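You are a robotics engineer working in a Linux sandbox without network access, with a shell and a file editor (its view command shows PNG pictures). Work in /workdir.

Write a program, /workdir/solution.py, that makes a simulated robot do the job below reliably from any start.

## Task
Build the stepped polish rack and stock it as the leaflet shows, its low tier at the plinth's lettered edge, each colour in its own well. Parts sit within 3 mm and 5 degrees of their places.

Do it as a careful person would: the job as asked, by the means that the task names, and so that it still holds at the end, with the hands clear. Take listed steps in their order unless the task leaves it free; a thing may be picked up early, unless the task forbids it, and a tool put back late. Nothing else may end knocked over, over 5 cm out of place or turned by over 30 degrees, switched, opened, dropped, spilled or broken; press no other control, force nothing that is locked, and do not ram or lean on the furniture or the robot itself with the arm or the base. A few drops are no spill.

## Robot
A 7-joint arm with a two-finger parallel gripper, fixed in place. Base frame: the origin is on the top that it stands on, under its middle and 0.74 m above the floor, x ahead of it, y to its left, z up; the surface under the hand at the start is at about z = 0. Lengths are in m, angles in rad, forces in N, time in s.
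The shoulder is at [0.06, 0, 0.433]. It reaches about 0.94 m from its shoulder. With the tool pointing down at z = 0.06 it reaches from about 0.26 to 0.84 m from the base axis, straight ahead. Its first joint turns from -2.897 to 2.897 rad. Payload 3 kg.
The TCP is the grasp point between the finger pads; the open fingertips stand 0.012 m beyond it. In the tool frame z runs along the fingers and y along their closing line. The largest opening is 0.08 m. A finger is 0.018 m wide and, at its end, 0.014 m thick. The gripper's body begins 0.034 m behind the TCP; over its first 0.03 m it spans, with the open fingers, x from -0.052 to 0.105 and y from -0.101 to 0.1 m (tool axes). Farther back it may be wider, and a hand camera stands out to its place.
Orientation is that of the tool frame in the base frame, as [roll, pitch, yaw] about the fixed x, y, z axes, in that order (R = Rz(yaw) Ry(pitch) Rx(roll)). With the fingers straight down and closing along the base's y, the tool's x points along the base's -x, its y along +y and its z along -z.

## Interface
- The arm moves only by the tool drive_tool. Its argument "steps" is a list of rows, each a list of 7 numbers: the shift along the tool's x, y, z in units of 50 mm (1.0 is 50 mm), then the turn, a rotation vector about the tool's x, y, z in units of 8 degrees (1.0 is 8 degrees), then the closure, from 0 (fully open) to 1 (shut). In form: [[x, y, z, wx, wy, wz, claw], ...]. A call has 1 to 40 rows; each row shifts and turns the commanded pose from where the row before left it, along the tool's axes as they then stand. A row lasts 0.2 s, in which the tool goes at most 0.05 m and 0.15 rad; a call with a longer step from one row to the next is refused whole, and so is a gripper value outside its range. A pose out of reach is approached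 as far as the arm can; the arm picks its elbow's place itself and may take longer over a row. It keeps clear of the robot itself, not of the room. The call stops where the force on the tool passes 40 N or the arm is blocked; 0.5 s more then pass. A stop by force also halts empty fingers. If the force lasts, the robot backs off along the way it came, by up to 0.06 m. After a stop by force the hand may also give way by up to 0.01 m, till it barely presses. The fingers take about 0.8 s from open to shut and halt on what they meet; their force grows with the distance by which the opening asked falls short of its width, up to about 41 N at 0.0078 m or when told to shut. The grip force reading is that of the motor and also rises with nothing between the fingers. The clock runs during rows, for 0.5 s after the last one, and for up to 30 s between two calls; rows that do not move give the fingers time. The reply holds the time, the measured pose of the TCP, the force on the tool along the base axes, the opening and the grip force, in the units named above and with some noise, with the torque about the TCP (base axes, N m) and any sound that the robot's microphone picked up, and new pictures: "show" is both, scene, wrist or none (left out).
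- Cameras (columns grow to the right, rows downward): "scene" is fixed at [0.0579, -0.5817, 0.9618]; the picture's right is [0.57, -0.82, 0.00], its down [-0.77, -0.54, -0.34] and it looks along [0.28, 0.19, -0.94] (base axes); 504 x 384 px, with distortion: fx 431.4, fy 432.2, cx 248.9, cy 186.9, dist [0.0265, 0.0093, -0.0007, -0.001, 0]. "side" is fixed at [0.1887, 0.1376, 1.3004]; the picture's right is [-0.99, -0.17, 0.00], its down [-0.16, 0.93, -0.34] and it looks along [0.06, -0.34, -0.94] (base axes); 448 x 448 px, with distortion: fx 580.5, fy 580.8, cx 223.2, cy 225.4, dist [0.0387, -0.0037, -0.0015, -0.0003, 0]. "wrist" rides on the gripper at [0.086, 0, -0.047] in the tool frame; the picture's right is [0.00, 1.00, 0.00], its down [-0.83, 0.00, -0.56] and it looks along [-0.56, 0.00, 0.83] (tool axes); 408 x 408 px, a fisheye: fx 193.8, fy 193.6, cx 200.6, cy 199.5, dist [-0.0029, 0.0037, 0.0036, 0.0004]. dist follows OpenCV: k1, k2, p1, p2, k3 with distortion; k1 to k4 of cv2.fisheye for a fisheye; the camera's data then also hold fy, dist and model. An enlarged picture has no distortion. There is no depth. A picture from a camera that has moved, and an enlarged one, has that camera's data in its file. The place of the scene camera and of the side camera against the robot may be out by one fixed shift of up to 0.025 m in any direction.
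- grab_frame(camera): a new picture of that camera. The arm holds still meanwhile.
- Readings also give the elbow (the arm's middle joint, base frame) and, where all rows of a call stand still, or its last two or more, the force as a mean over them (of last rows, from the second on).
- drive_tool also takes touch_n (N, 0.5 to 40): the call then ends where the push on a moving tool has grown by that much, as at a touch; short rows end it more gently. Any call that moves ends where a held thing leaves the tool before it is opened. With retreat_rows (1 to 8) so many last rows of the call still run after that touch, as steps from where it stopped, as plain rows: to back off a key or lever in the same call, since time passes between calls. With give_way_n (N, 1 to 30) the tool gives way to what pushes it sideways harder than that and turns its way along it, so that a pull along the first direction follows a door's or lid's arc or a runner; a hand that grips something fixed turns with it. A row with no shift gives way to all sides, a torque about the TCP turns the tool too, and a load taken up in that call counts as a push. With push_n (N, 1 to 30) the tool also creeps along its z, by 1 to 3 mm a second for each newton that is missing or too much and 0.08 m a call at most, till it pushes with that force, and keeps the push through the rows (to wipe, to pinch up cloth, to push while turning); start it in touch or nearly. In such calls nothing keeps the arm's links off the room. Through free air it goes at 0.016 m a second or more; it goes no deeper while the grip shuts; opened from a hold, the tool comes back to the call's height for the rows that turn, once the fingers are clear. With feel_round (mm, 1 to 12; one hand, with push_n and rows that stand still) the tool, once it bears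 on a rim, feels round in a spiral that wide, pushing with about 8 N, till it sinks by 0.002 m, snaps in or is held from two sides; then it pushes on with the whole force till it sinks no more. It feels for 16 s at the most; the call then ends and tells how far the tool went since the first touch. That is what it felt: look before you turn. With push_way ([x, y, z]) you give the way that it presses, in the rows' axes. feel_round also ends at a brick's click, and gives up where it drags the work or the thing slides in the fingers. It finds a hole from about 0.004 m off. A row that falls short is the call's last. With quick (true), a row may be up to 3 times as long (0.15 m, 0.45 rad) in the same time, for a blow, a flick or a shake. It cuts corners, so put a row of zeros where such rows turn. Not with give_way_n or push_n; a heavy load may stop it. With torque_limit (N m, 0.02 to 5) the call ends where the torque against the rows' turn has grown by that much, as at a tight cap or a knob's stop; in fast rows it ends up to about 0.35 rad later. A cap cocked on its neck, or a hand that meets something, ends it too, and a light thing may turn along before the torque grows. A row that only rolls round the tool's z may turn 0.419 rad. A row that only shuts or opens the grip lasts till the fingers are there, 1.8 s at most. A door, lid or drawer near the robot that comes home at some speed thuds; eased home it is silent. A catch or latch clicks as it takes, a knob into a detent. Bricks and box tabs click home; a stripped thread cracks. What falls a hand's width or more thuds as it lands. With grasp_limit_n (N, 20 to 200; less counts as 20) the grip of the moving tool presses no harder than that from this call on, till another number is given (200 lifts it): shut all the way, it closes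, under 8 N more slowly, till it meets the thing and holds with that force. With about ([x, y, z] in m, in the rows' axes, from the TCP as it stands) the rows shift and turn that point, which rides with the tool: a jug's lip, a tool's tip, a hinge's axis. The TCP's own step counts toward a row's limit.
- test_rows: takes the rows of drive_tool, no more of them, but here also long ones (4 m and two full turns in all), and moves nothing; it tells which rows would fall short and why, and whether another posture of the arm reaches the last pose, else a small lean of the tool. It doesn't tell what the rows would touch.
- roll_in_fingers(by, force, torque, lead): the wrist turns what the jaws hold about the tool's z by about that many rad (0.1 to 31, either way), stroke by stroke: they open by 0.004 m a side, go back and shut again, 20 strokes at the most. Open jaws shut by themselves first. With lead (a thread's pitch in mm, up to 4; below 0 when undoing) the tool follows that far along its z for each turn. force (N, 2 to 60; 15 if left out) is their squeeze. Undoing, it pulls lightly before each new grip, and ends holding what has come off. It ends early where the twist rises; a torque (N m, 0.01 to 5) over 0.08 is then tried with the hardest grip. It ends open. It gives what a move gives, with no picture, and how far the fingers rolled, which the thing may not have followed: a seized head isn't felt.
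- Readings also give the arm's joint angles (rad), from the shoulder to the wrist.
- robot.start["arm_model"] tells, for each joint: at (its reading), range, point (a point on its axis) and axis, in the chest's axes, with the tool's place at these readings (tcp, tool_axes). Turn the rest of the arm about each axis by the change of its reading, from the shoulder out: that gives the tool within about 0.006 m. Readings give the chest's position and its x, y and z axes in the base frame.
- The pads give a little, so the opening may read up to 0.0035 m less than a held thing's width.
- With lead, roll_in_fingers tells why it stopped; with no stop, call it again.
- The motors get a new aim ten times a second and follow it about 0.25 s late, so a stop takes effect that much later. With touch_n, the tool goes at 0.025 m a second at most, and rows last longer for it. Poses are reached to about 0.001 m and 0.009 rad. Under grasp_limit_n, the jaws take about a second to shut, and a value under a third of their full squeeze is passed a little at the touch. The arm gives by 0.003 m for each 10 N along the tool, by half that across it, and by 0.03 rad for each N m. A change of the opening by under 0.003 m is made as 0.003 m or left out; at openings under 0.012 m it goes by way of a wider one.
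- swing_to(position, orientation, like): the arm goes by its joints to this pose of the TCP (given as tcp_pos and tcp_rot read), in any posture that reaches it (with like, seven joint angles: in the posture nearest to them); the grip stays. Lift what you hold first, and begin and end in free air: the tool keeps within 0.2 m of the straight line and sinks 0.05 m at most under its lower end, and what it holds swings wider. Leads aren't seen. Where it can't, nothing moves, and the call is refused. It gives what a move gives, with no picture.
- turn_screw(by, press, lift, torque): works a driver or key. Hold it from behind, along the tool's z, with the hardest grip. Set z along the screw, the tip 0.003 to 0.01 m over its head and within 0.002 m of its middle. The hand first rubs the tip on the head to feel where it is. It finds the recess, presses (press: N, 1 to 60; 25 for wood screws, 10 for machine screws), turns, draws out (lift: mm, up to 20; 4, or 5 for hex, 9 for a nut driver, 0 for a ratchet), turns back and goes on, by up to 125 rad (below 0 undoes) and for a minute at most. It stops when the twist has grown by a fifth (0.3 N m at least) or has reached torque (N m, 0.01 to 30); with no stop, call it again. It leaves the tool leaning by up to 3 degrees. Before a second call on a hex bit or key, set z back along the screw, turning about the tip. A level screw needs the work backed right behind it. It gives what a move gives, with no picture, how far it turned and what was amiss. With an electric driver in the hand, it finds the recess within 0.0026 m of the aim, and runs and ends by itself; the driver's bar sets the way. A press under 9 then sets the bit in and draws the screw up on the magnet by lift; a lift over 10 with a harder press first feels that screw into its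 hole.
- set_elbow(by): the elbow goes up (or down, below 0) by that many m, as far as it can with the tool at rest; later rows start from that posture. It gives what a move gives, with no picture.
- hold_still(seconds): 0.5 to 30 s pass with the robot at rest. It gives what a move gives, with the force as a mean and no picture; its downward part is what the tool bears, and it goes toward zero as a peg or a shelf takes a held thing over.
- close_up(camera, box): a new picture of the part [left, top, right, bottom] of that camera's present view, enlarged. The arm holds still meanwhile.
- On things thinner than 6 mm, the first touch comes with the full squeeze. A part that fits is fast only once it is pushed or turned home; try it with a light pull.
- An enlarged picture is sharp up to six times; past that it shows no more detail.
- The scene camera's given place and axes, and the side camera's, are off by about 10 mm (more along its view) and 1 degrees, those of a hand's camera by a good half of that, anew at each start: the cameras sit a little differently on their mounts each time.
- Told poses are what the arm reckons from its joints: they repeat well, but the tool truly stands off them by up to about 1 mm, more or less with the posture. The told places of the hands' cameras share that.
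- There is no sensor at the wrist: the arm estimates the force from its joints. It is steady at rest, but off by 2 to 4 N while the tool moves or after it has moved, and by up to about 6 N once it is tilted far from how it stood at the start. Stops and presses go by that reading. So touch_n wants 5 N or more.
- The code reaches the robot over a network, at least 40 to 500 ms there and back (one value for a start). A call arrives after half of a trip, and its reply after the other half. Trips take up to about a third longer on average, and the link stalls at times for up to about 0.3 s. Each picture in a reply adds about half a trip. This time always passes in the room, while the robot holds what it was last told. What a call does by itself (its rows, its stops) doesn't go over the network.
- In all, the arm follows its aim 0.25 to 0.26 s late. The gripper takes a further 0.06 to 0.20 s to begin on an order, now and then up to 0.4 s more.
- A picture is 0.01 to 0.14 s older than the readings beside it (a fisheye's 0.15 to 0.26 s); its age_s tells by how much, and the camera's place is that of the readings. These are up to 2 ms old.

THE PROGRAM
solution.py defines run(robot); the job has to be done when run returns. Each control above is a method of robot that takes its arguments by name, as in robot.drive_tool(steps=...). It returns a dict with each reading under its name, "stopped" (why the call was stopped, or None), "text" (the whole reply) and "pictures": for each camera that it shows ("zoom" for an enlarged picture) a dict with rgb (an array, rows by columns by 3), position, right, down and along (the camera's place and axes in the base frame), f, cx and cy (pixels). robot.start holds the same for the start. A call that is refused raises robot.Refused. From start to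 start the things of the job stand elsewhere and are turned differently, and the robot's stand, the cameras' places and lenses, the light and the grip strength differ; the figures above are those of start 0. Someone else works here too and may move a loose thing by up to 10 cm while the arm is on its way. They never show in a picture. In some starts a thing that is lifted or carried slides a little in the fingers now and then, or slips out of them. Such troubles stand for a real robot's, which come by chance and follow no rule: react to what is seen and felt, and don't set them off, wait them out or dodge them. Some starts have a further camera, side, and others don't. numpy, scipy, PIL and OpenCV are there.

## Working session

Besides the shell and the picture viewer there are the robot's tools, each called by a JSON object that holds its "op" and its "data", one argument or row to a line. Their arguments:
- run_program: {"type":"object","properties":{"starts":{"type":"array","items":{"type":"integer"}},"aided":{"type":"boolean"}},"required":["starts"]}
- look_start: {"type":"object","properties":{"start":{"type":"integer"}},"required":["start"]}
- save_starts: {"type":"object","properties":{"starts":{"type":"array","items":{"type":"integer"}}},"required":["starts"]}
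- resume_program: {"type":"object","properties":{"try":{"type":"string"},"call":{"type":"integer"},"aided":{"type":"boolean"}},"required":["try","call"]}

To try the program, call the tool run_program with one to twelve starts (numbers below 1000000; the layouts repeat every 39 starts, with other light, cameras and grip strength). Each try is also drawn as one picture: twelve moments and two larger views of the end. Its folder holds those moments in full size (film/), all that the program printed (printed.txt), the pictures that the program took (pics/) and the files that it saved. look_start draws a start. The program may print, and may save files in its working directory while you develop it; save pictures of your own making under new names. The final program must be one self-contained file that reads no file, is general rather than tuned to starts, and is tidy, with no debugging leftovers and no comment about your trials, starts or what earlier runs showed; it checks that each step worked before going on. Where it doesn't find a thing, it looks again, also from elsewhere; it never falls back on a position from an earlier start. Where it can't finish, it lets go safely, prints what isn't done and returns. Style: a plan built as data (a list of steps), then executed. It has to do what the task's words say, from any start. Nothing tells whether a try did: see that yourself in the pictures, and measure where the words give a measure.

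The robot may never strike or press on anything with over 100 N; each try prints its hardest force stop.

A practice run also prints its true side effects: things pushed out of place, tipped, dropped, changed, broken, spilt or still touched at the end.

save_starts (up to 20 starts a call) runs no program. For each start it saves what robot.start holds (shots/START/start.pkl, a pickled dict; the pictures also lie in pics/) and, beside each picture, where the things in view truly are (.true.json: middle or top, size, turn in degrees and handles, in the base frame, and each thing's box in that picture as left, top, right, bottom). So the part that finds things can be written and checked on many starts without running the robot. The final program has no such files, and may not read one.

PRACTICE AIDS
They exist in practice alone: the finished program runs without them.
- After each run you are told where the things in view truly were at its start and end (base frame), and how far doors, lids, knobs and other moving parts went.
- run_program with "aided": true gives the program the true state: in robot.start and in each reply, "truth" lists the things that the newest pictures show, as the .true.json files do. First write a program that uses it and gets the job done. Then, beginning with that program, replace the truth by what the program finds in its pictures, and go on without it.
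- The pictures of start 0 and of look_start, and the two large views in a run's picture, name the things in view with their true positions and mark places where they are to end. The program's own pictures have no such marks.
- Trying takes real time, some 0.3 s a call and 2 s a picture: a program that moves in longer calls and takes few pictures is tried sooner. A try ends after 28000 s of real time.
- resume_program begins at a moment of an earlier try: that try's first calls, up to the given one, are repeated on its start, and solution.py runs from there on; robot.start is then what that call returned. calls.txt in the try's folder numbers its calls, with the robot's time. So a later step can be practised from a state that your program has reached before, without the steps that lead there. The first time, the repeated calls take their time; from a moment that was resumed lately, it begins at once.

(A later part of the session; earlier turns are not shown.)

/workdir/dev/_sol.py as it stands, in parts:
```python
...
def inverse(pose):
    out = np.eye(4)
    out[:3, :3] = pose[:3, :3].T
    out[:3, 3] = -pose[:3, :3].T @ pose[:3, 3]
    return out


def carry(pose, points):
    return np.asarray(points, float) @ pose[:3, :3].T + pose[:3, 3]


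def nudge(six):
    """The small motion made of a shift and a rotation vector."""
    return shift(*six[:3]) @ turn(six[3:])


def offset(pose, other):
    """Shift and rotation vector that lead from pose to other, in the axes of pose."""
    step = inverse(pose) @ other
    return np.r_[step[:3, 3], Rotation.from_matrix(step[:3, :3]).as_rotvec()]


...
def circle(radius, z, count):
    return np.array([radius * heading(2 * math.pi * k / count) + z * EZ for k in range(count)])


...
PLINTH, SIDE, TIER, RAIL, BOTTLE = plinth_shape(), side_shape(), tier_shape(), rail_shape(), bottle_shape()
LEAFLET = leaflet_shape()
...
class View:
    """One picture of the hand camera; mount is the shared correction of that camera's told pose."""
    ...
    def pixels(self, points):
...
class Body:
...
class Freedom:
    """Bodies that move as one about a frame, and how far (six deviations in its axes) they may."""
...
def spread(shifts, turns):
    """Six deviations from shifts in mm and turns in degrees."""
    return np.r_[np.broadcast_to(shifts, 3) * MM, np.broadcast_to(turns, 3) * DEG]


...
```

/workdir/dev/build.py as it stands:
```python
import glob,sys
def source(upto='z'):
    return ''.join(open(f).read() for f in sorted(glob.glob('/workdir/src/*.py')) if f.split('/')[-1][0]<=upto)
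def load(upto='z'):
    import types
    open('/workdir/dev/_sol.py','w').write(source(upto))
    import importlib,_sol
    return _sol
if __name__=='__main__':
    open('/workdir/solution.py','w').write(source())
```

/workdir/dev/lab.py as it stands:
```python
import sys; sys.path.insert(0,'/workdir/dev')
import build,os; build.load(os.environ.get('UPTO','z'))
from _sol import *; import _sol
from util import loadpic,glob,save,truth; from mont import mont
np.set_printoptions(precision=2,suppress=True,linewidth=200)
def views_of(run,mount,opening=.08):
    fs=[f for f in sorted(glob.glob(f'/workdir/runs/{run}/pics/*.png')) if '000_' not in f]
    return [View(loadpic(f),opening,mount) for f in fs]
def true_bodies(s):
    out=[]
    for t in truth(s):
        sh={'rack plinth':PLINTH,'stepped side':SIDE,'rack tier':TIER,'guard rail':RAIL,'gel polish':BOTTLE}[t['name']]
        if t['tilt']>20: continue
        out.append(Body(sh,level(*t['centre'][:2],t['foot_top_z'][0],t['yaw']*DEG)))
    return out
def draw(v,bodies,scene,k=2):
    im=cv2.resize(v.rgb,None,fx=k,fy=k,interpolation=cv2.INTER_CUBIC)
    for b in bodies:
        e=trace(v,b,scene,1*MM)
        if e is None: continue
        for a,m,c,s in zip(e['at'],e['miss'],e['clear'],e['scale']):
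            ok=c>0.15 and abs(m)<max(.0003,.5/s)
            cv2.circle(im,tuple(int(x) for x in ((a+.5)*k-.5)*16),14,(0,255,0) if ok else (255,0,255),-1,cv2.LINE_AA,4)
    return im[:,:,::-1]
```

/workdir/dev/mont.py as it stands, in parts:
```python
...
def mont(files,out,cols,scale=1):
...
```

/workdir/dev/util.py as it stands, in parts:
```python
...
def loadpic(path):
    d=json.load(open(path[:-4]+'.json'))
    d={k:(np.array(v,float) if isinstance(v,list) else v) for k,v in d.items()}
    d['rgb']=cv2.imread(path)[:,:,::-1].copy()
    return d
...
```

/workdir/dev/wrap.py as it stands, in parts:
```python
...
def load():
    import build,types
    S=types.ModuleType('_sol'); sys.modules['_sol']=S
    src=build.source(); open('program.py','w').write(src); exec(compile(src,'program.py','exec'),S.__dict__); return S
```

{"op": "run_program", "data": {
  "starts": [0]
}}

```text
start 0: the program ran to its end; ended at 185 s after 107 calls; force stops 0; side effects: none; picture: runs/009_start0/film.png
truly, at the start (base frame, m): rack plinth middle [0.336, -0.321, 0.01], turned 80.0 degrees; stepped side middle [0.393, -0.045, 0.066], turned 178.0 degrees; stepped side middle [0.443, -0.047, 0.066], turned 178.0 degrees; rack tier middle [0.191, -0.036, 0.016], turned -92.0 degrees; guard rail middle [0.38, -0.58, 0.026], turned -90.0 degrees; gel polish middle [0.113, -0.644, 0.034], turned -50.0 degrees; gel polish middle [0.323, -0.646, 0.042], turned -90.0 degrees; gel polish middle [0.255, -0.515, 0.042], turned 93.0 degrees; rack tier middle [0.265, -0.039, 0.016], turned -92.0 degrees; guard rail middle [0.415, -0.58, 0.026], turned -90.0 degrees; gel polish middle [0.265, -0.646, 0.042], turned -90.0 degrees; gel polish middle [0.079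, -0.515, 0.034], turned -29.0 degrees; gel polish middle [0.323, -0.58, 0.042], turned -90.0 degrees; rack tier middle [0.339, -0.043, 0.016], turned -92.0 degrees; guard rail middle [0.45, -0.58, 0.026], turned -90.0 degrees; gel polish middle [0.238, -0.573, 0.042], turned 47.0 degrees
truly, at the end (base frame, m): rack plinth middle [0.336, -0.321, 0.01], turned 80.0 degrees; stepped side middle [0.35, -0.237, 0.071], turned 80.0 degrees; stepped side middle [0.321, -0.405, 0.065], turned 80.0 degrees; rack tier middle [0.191, -0.036, 0.016], turned -92.0 degrees; guard rail middle [0.38, -0.58, 0.026], turned -90.0 degrees; gel polish middle [0.113, -0.644, 0.034], turned -50.0 degrees; gel polish middle [0.323, -0.646, 0.042], turned -90.0 degrees; gel polish middle [0.255, -0.515, 0.042], turned 93.0 degrees; rack tier middle [0.265, -0.039, 0.016], turned -92.0 degrees; guard rail middle [0.415, -0.58, 0.026], turned -90.0 degrees; gel polish middle [0.265, -0.646, 0.042], turned -90.0 degrees; gel polish middle [0.079, -0.515, 0.034], turned -29.0 degrees; gel polish middle [0.323, -0.58, 0.042], turned -90.0 degrees; rack tier middle [0.452, -0.277, 0.018], turned 83.0 degrees; guard rail middle [0.45, -0.58, 0.026], turned -90.0 degrees; gel polish middle [0.238, -0.573, 0.042], turned 47.0 degrees
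EXC ogram.py", line 1252, in travel
    raise Trouble(f"stopped on the way: {self.arm.stopped}")
_sol.Trouble: stopped on the way: the held thing left the tool; the commanded pose is now the measured one
```

```bash
cd /workdir; grep -v "^ *File\|^    " runs/009_start0/log.txt | cut -c1-260
```

```text
   fit calibrate #3: plinth [-3.4 -8.3 -0.  -0.  -0.1 22. ] 0.99 mount [ 0.72  1.32 -3.35 11.91 -3.79 -2.18]
   fit calibrate #6: plinth [ 2.1 -1.3 -0.   0.3 -0.1  4.6] 0.99 mount [-1.7   3.75 -3.32 14.39 -1.11 -4.37]
   fit calibrate #9: plinth [ 0.3  0.3 -0.1  0.2 -0.   0.2] 1.00 mount [-1.45  4.66 -3.31 16.41 -0.65 -4.54]
   fit calibrate #13: plinth [-1.1 -1.3  0.  -0.2 -0.4 -3.1] 0.99 mount [-2.81  4.27 -3.35 14.84 -2.11 -1.67]
   fit calibrate #17: plinth [ 0.1 -0.   0.  -0.3 -0.3 -0.3] 0.99 mount [-2.72  4.18 -3.39 14.79 -2.38 -1.3 ]
lettering {-1: 12.747691225935654, 1: 1.0209941088649406}
left side
  take #17 t=64 side [442.44 -47.3   66.1 ] tool z [-0. -0. -1.] at [ 0. 34. 91.] cost 1.5 0.5 [-0.65  0.18  0.38  2.74 -0.28  0.24  1.61]
   fit take #24: side [ 1.   0.3  0.2  0.1 -0.1 -0.1] 0.89 
   fit take #29: side [-0.1 -0.   0.7 -0.1 -0.1 -0. ] 0.90 
   fit measure_grip #39: side [-0.7  0.7  1.2  3.5 14.8 -0.7] 0.86 
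   fit measure_rack #39: plinth [-0.4 -0.3 -0.1 -0.  -1.3 -0.1] 1.00 
   fit measure_rack #39: plinth [ 0.  -0.  -0.   1.1  0.2 -0. ] 0.99 
   #46 drive_tool t=114 F=[0.1, 0.2, 1.1] w=0.0097 stopped in row 7: the force on the tool changed by as much as was asked; the commanded pose now lies on the row's line, as far along as the tool got []
  seated at [-0.7 -0.5 -1.8 -7.6  3.6  1.7] stopped in row 7: the force on the tool changed by as much as was asked; the commanded pose now lies on the row's line, as far along as the tool got
   fit measure_rack #54: plinth [-0.   0.1 -0.5  0.9 -5.4  2.5] 0.76 0.96 
   fit measure_rack #54: plinth [ 0.   0.4  0.1 -6.7  1.4 -0.9] 0.81 
   fit insert #54: side [ 0.1  0.  -0.5  4.2  1.3 -2.8] 0.95 
  stands at [-0.3 -0.   0.1 -0.6 -1.6 -3.5] 0.95
right side
  take #54 t=119 side [392.54 -45.25  66.18] tool z [-0. -0. -1.] at [ 0. 34. 91.] cost 0.0 0.5 [-0.23  0.08 -0.    2.9   0.    0.17  1.38]
   fit take #60: side [ 0.8  0.4  0.2  0.   0.1 -0.8] 0.89 
   fit take #65: side [ 0.  -0.   0.5 -0.1  0.1  0.1] 0.92 
   fit measure_grip #75: side [  2.4   0.7   1.3  -2.5 -15.8   1.2] 0.47 
   fit measure_rack #75: plinth [-0.2 -0.3  0.6  0.7  1.  -1.2] 0.98 0.68 
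   fit measure_rack #75: plinth [-0.1  0.   0.1 -2.2 -2.  -0.8] 0.98 
   #82 drive_tool t=153 F=[0.2, 1.5, 3.5] w=0.0093 stopped in row 3: the force on the tool changed by as much as was asked; the commanded pose now lies on the row's line, as far along as the tool got []
  seated at [  5.6   0.9 -23.2  -3.8  13.6   2.6] stopped in row 3: the force on the tool changed by as much as was asked; the commanded pose now lies on the row's line, as far along as the tool got
   fit measure_rack #90: plinth [ 0.2  0.1 -0.1 -0.5  3.2  4.2] 0.69 0.84 0.43 
   fit measure_rack #90: plinth [-0.1 -0.  -0.   0.3 -1.5 -0.2] 0.69 
   fit insert #90: side [-0.7  0.4 -0.  10.2 -3.7 -7. ] 0.44 
  stands at [ -0.5  -6.4  23.2 -16.   -3.4  -9.7] 0.44
low tier
  take #90 t=158 tier [338.52 -43.26  15.66] tool z [ 0.   -0.14 -0.99] at [-0.    5.67 20.55] cost 0.2 2.1 [-0.09  0.33 -0.04  2.9   0.04  0.05 -3.27]
   fit take #97: tier [ 0.8  0.1  0.2  0.4  0.1 -0.8] 1.00 
   fit take #102: tier [-0.1  0.  -0.2  0.5  0.7 -0.4] 1.00 
   #107 swing_to t=185 F=[1.4, 0.4, -0.2] w=0.0066 the held thing left the tool; the commanded pose is now the measured one ['heard: thud']
Traceback (most recent call last):
_sol.Trouble: stopped on the way: the held thing left the tool; the commanded pose is now the measured one

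real 351 s
```

View /workdir/runs/009_start0/film.png

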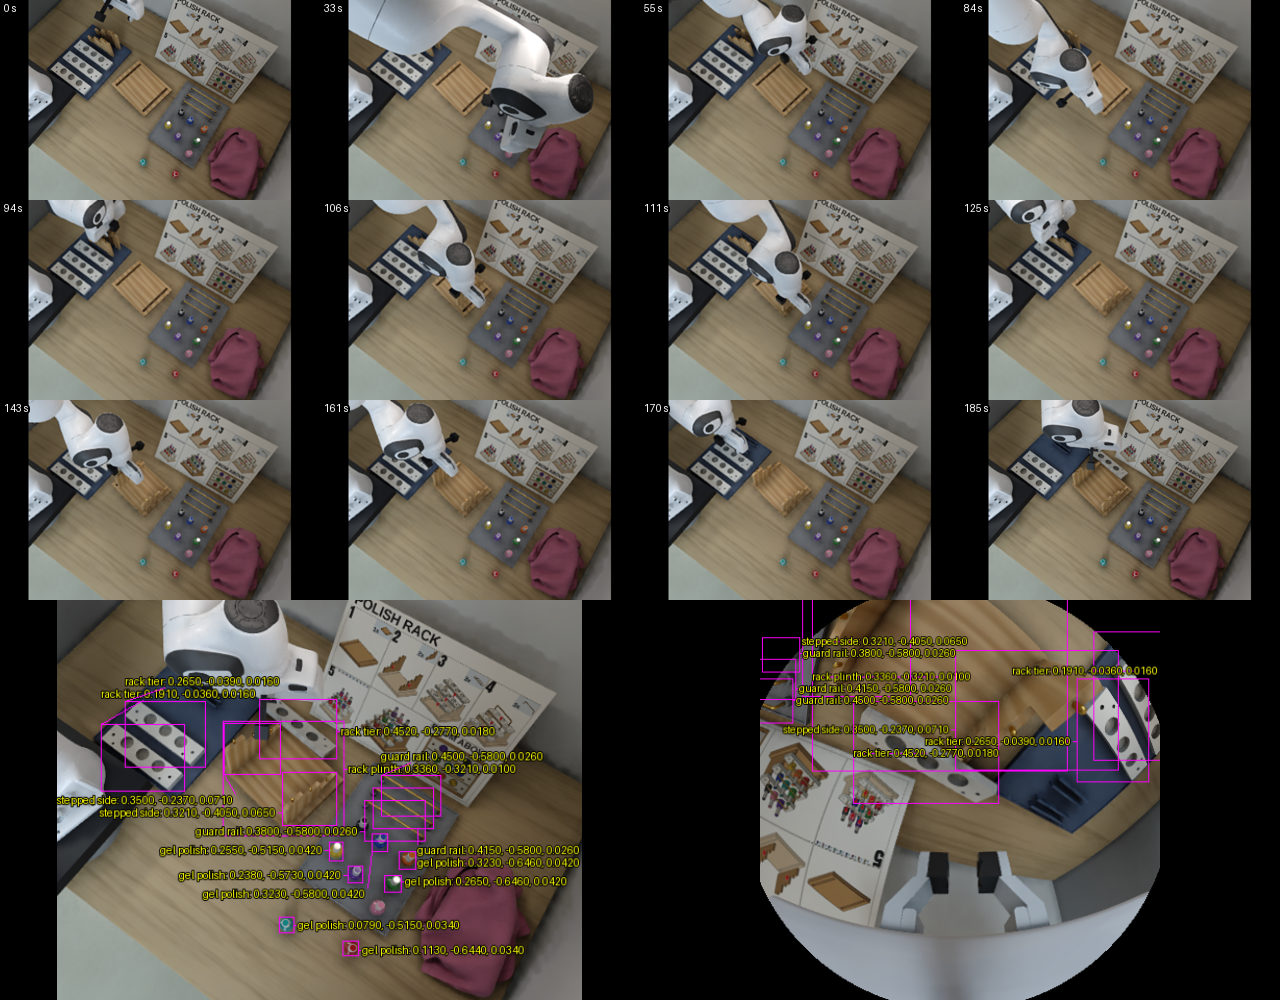

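```bash
cd /workdir && cat > dev/show.py <<'E'
"""show.py run callnumber[:which] ... : overlay of the last fit that ended with that call"""
from lab import *
import pickle
SH={s.name:s for s in (PLINTH,SIDE,TIER,RAIL,BOTTLE,LEAFLET)}
def bodies(l): return [Body(SH[n],p.copy(),c) for n,c,p in l]
_cache={}
def pics(run):
    """call number -> picture file"""
    if run not in _cache:
        fs=[f for f in sorted(glob.glob(f'/workdir/runs/{run}/pics/*.png'),key=lambda f:int(f.split('/')[-1].split('_')[0])) if not f.split('/')[-1].startswith('000_')]
        calls=[l.split() for l in open(f'/workdir/runs/{run}/calls.txt')]
        ns=[int(c[0]) for c in calls if c[3] in('grab_frame','close_up')]
        ns=ns[len(ns)-len(fs):]; first=int(os.environ.get('FIRST',0))
        _cache[run]={n-first:f for n,f in zip(ns,fs)}
    return _cache[run]
def restore(run,F):
    V=[]
    for n,pose,tool,hnd,mp in F['views']:
        v=View(loadpic(pics(run)[n]),.08,Body(None,mp.copy())); v.sag=inverse(v.told)@pose@inverse(mp); v.hand=hnd; v.n=n; V.append(v)
    return V
def fits(run): return pickle.load(open(f'/workdir/runs/{run}/fits.pkl','rb'))
if __name__=='__main__':
    run=sys.argv[1]; ims=[]
    for a in sys.argv[3:]:
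        if a[0]=='p':
            ims.append(cv2.resize(cv2.imread(pics(run)[int(a[1:])]),None,fx=2,fy=2,interpolation=cv2.INTER_CUBIC)); continue
        n,_,who=a.partition(':')
        F=[f for f in fits(run) if f['views'][-1][0]==int(n) and f['who'].startswith(who)][-1]
        B=bodies(F['after']); 
        for v in restore(run,F)[-4:]: ims.append(draw(v,B,bodies(F['scene'])))
    mont(ims,'/workdir/view/a.png',int(sys.argv[2]),min(1,1650/816/int(sys.argv[2])))
E
python3 dev/show.py 009_start0 4 39:measure_g 75:measure_g p99 p100 p101 p102; sed -n '66,84p;100,107p' runs/009_start0/calls.txt | tr '\n' ';'
```

```text
66 131.1 s drive_tool;67 132.4 s drive_tool;68 133.9 s drive_tool;69 135.1 s drive_tool;70 142.7 s swing_to;71 144.0 s drive_tool;72 145.3 s hold_still;73 145.5 s grab_frame;74 145.9 s close_up;75 146.3 s close_up;76 148.4 s drive_tool;77 148.6 s close_up;78 149.8 s drive_tool;79 150.1 s close_up;80 151.3 s drive_tool;81 151.5 s close_up;82 152.8 s drive_tool;83 153.1 s close_up;84 154.4 s drive_tool;100 173.8 s grab_frame;101 174.2 s close_up;102 174.5 s close_up;103 176.4 s drive_tool;104 178.5 s drive_tool;105 180.1 s drive_tool;106 181.3 s drive_tool;107 184.9 s swing_to;Traceback (most recent call last):
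  File "/workdir/dev/show.py", line 26, in <module>
    ims.append(cv2.resize(cv2.imread(pics(run)[int(a[1:])]),None,fx=2,fy=2,interpolation=cv2.INTER_CUBIC)); continue
                                     ~~~~~~~~~^^^^^^^^^^^^
KeyError: 99
```

View /workdir/view/a.png

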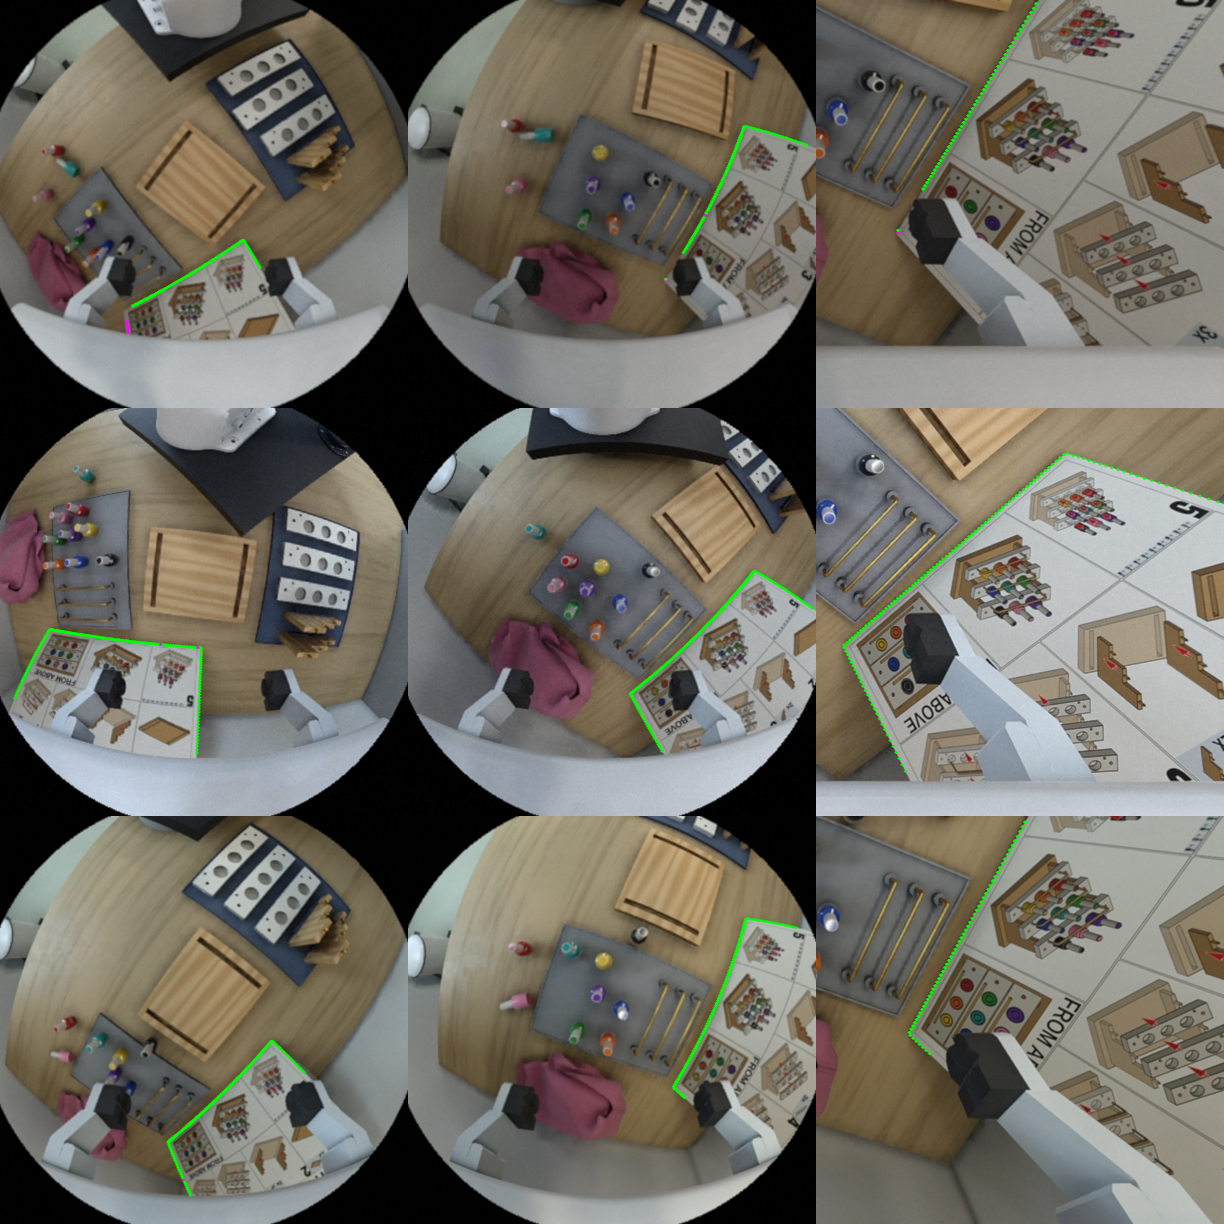

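```bash
cd /workdir && rm view/a.png; python3 dev/show.py 009_start0 4 39:measure_g 75:measure_g p100 p101 p102 p77 p81 p83
```

```text
(no output)
```

View /workdir/view/a.png

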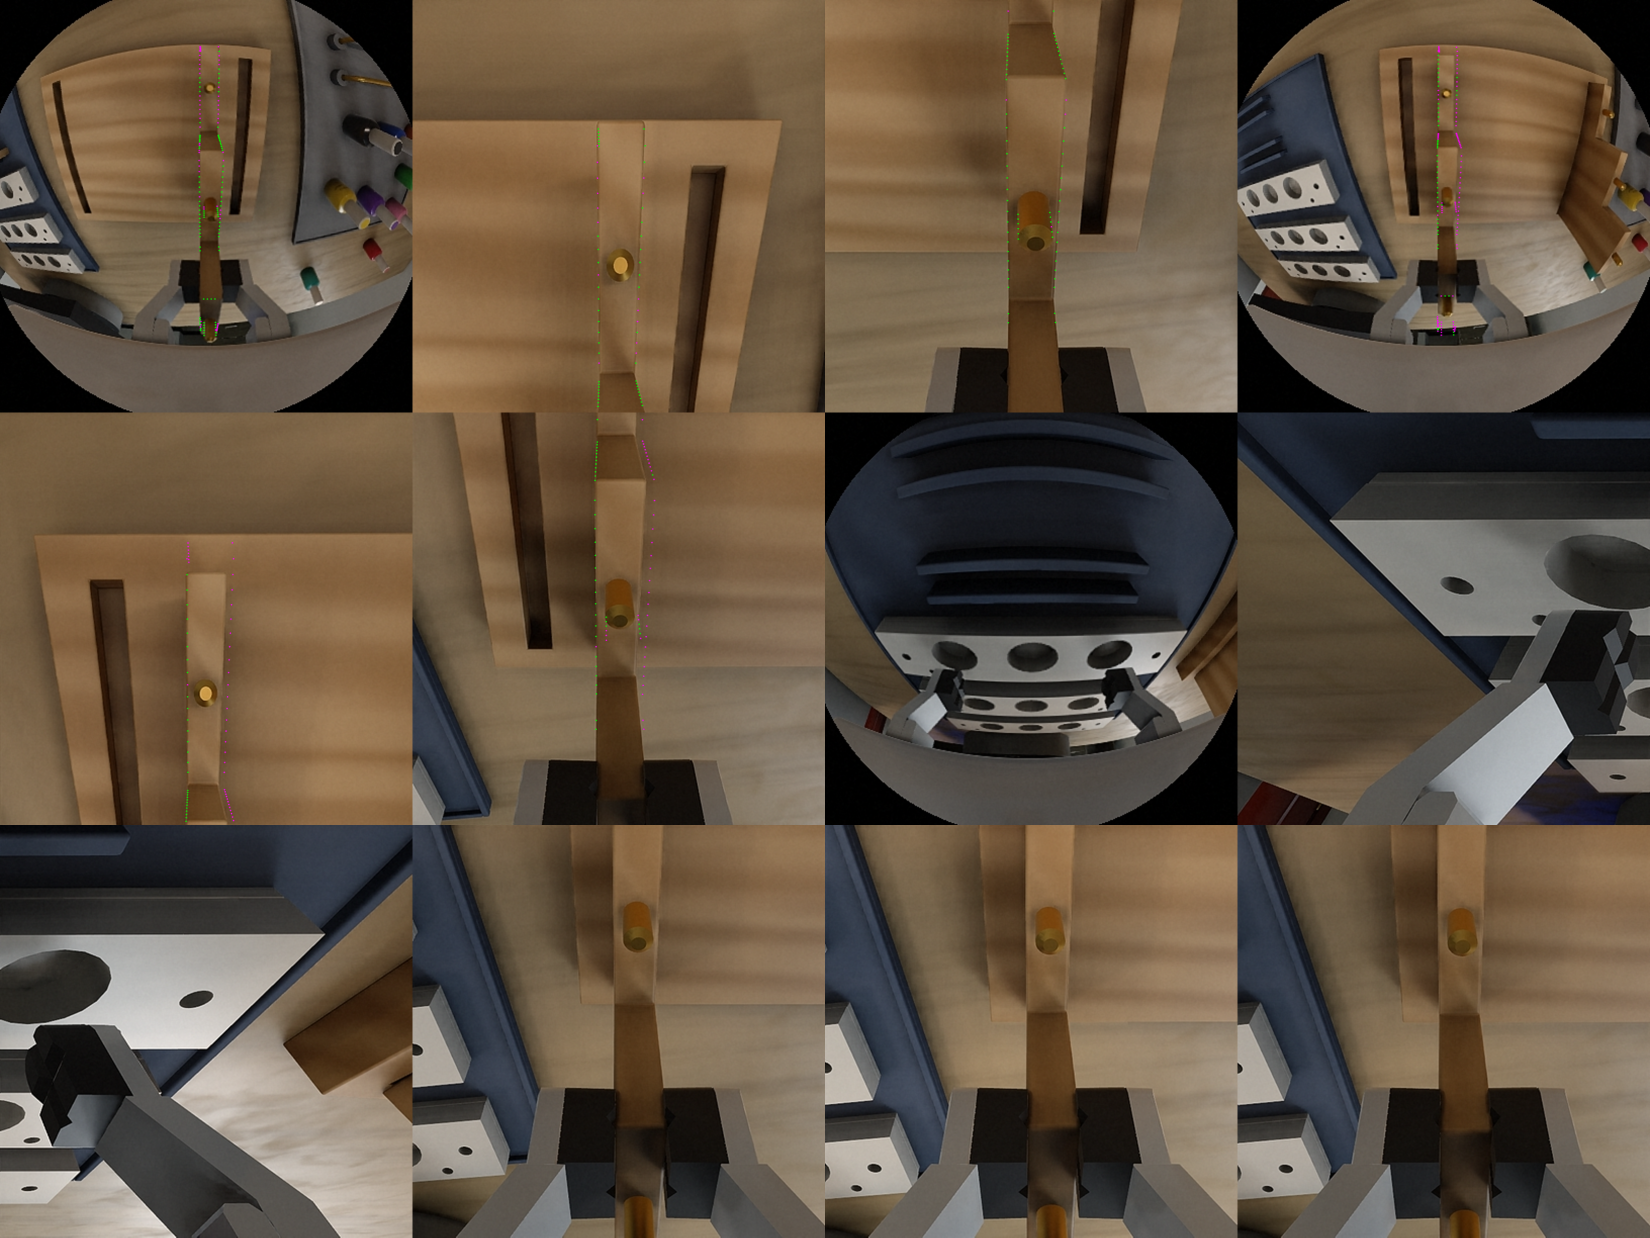

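```bash
cd /workdir && cat > dev/t13.py <<'E'
from show import *
run='009_start0'
for n in (39,75):
    F=[f for f in fits(run) if f['views'][-1][0]==n and f['who']=='measure_grip'][0]; V=restore(run,F); b0=bodies(F['before'])[0]
    R=[]
    for dz in range(0,20,3):
        for ry in (-4,0,4):
            b=Body(SIDE,V[0].tool@nudge(np.array([0,0,dz*MM,0,ry*DEG,0]))@inverse(V[0].tool)@b0.pose)
            fit([Freedom([b],V[0].tool,spread((4,.5,4),(.5,4,.4)))],V,[],(4,2.5,1.5,1,.7,.7)); R.append((b.support,offset(np.eye(4),inverse(V[0].tool)@b.pose@inverse(b0.pose)@V[0].tool)*1000))
    for r in sorted(R,key=lambda r:-r[0])[:2]: print(n,r)
# well floor: overlay rings at depths
F=[f for f in fits(run) if f['views'][-1][0]==102][0]; V=restore(run,F); b=bodies(F['after'])[0]
ims=[]
for v in V[:3]:
    im=cv2.resize(v.rgb,None,fx=2,fy=2,interpolation=cv2.INTER_CUBIC); im=np.clip(im*1.6,0,255).astype(np.uint8)
    for d,c in ((10,(255,0,0)),(12,(0,255,0)),(14,(0,0,255))):
        for x in (-WELL_X,0,WELL_X):
            for p in v.pixels(carry(b.pose,circle(WELL_RADIUS,TIER_TOP-d*MM,16)+(x,WELL_Y,0))): cv2.circle(im,tuple(int(k) for k in (p+.5)*2),1,c,-1)
    ims.append(im[:,:,::-1])
mont(ims[1:],'/workdir/view/a.png',2,1)
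E
python3 dev/t13.py
```

```text
39 (np.float64(0.821203953279425), array([-0.73,  0.6 ,  1.93, 10.78, 19.05,  6.27]))
39 (np.float64(0.8082758620689656), array([  0.16,   0.66,   1.17,   1.72, -10.07,   0.26]))
75 (np.float64(0.8845517697651338), array([ -1.19,   0.53,  15.55,  -0.21, -51.97,   1.31]))
75 (np.float64(0.8818572372769332), array([ -1.42,   0.56,  16.19,  -0.61, -46.9 ,   0.86]))
```

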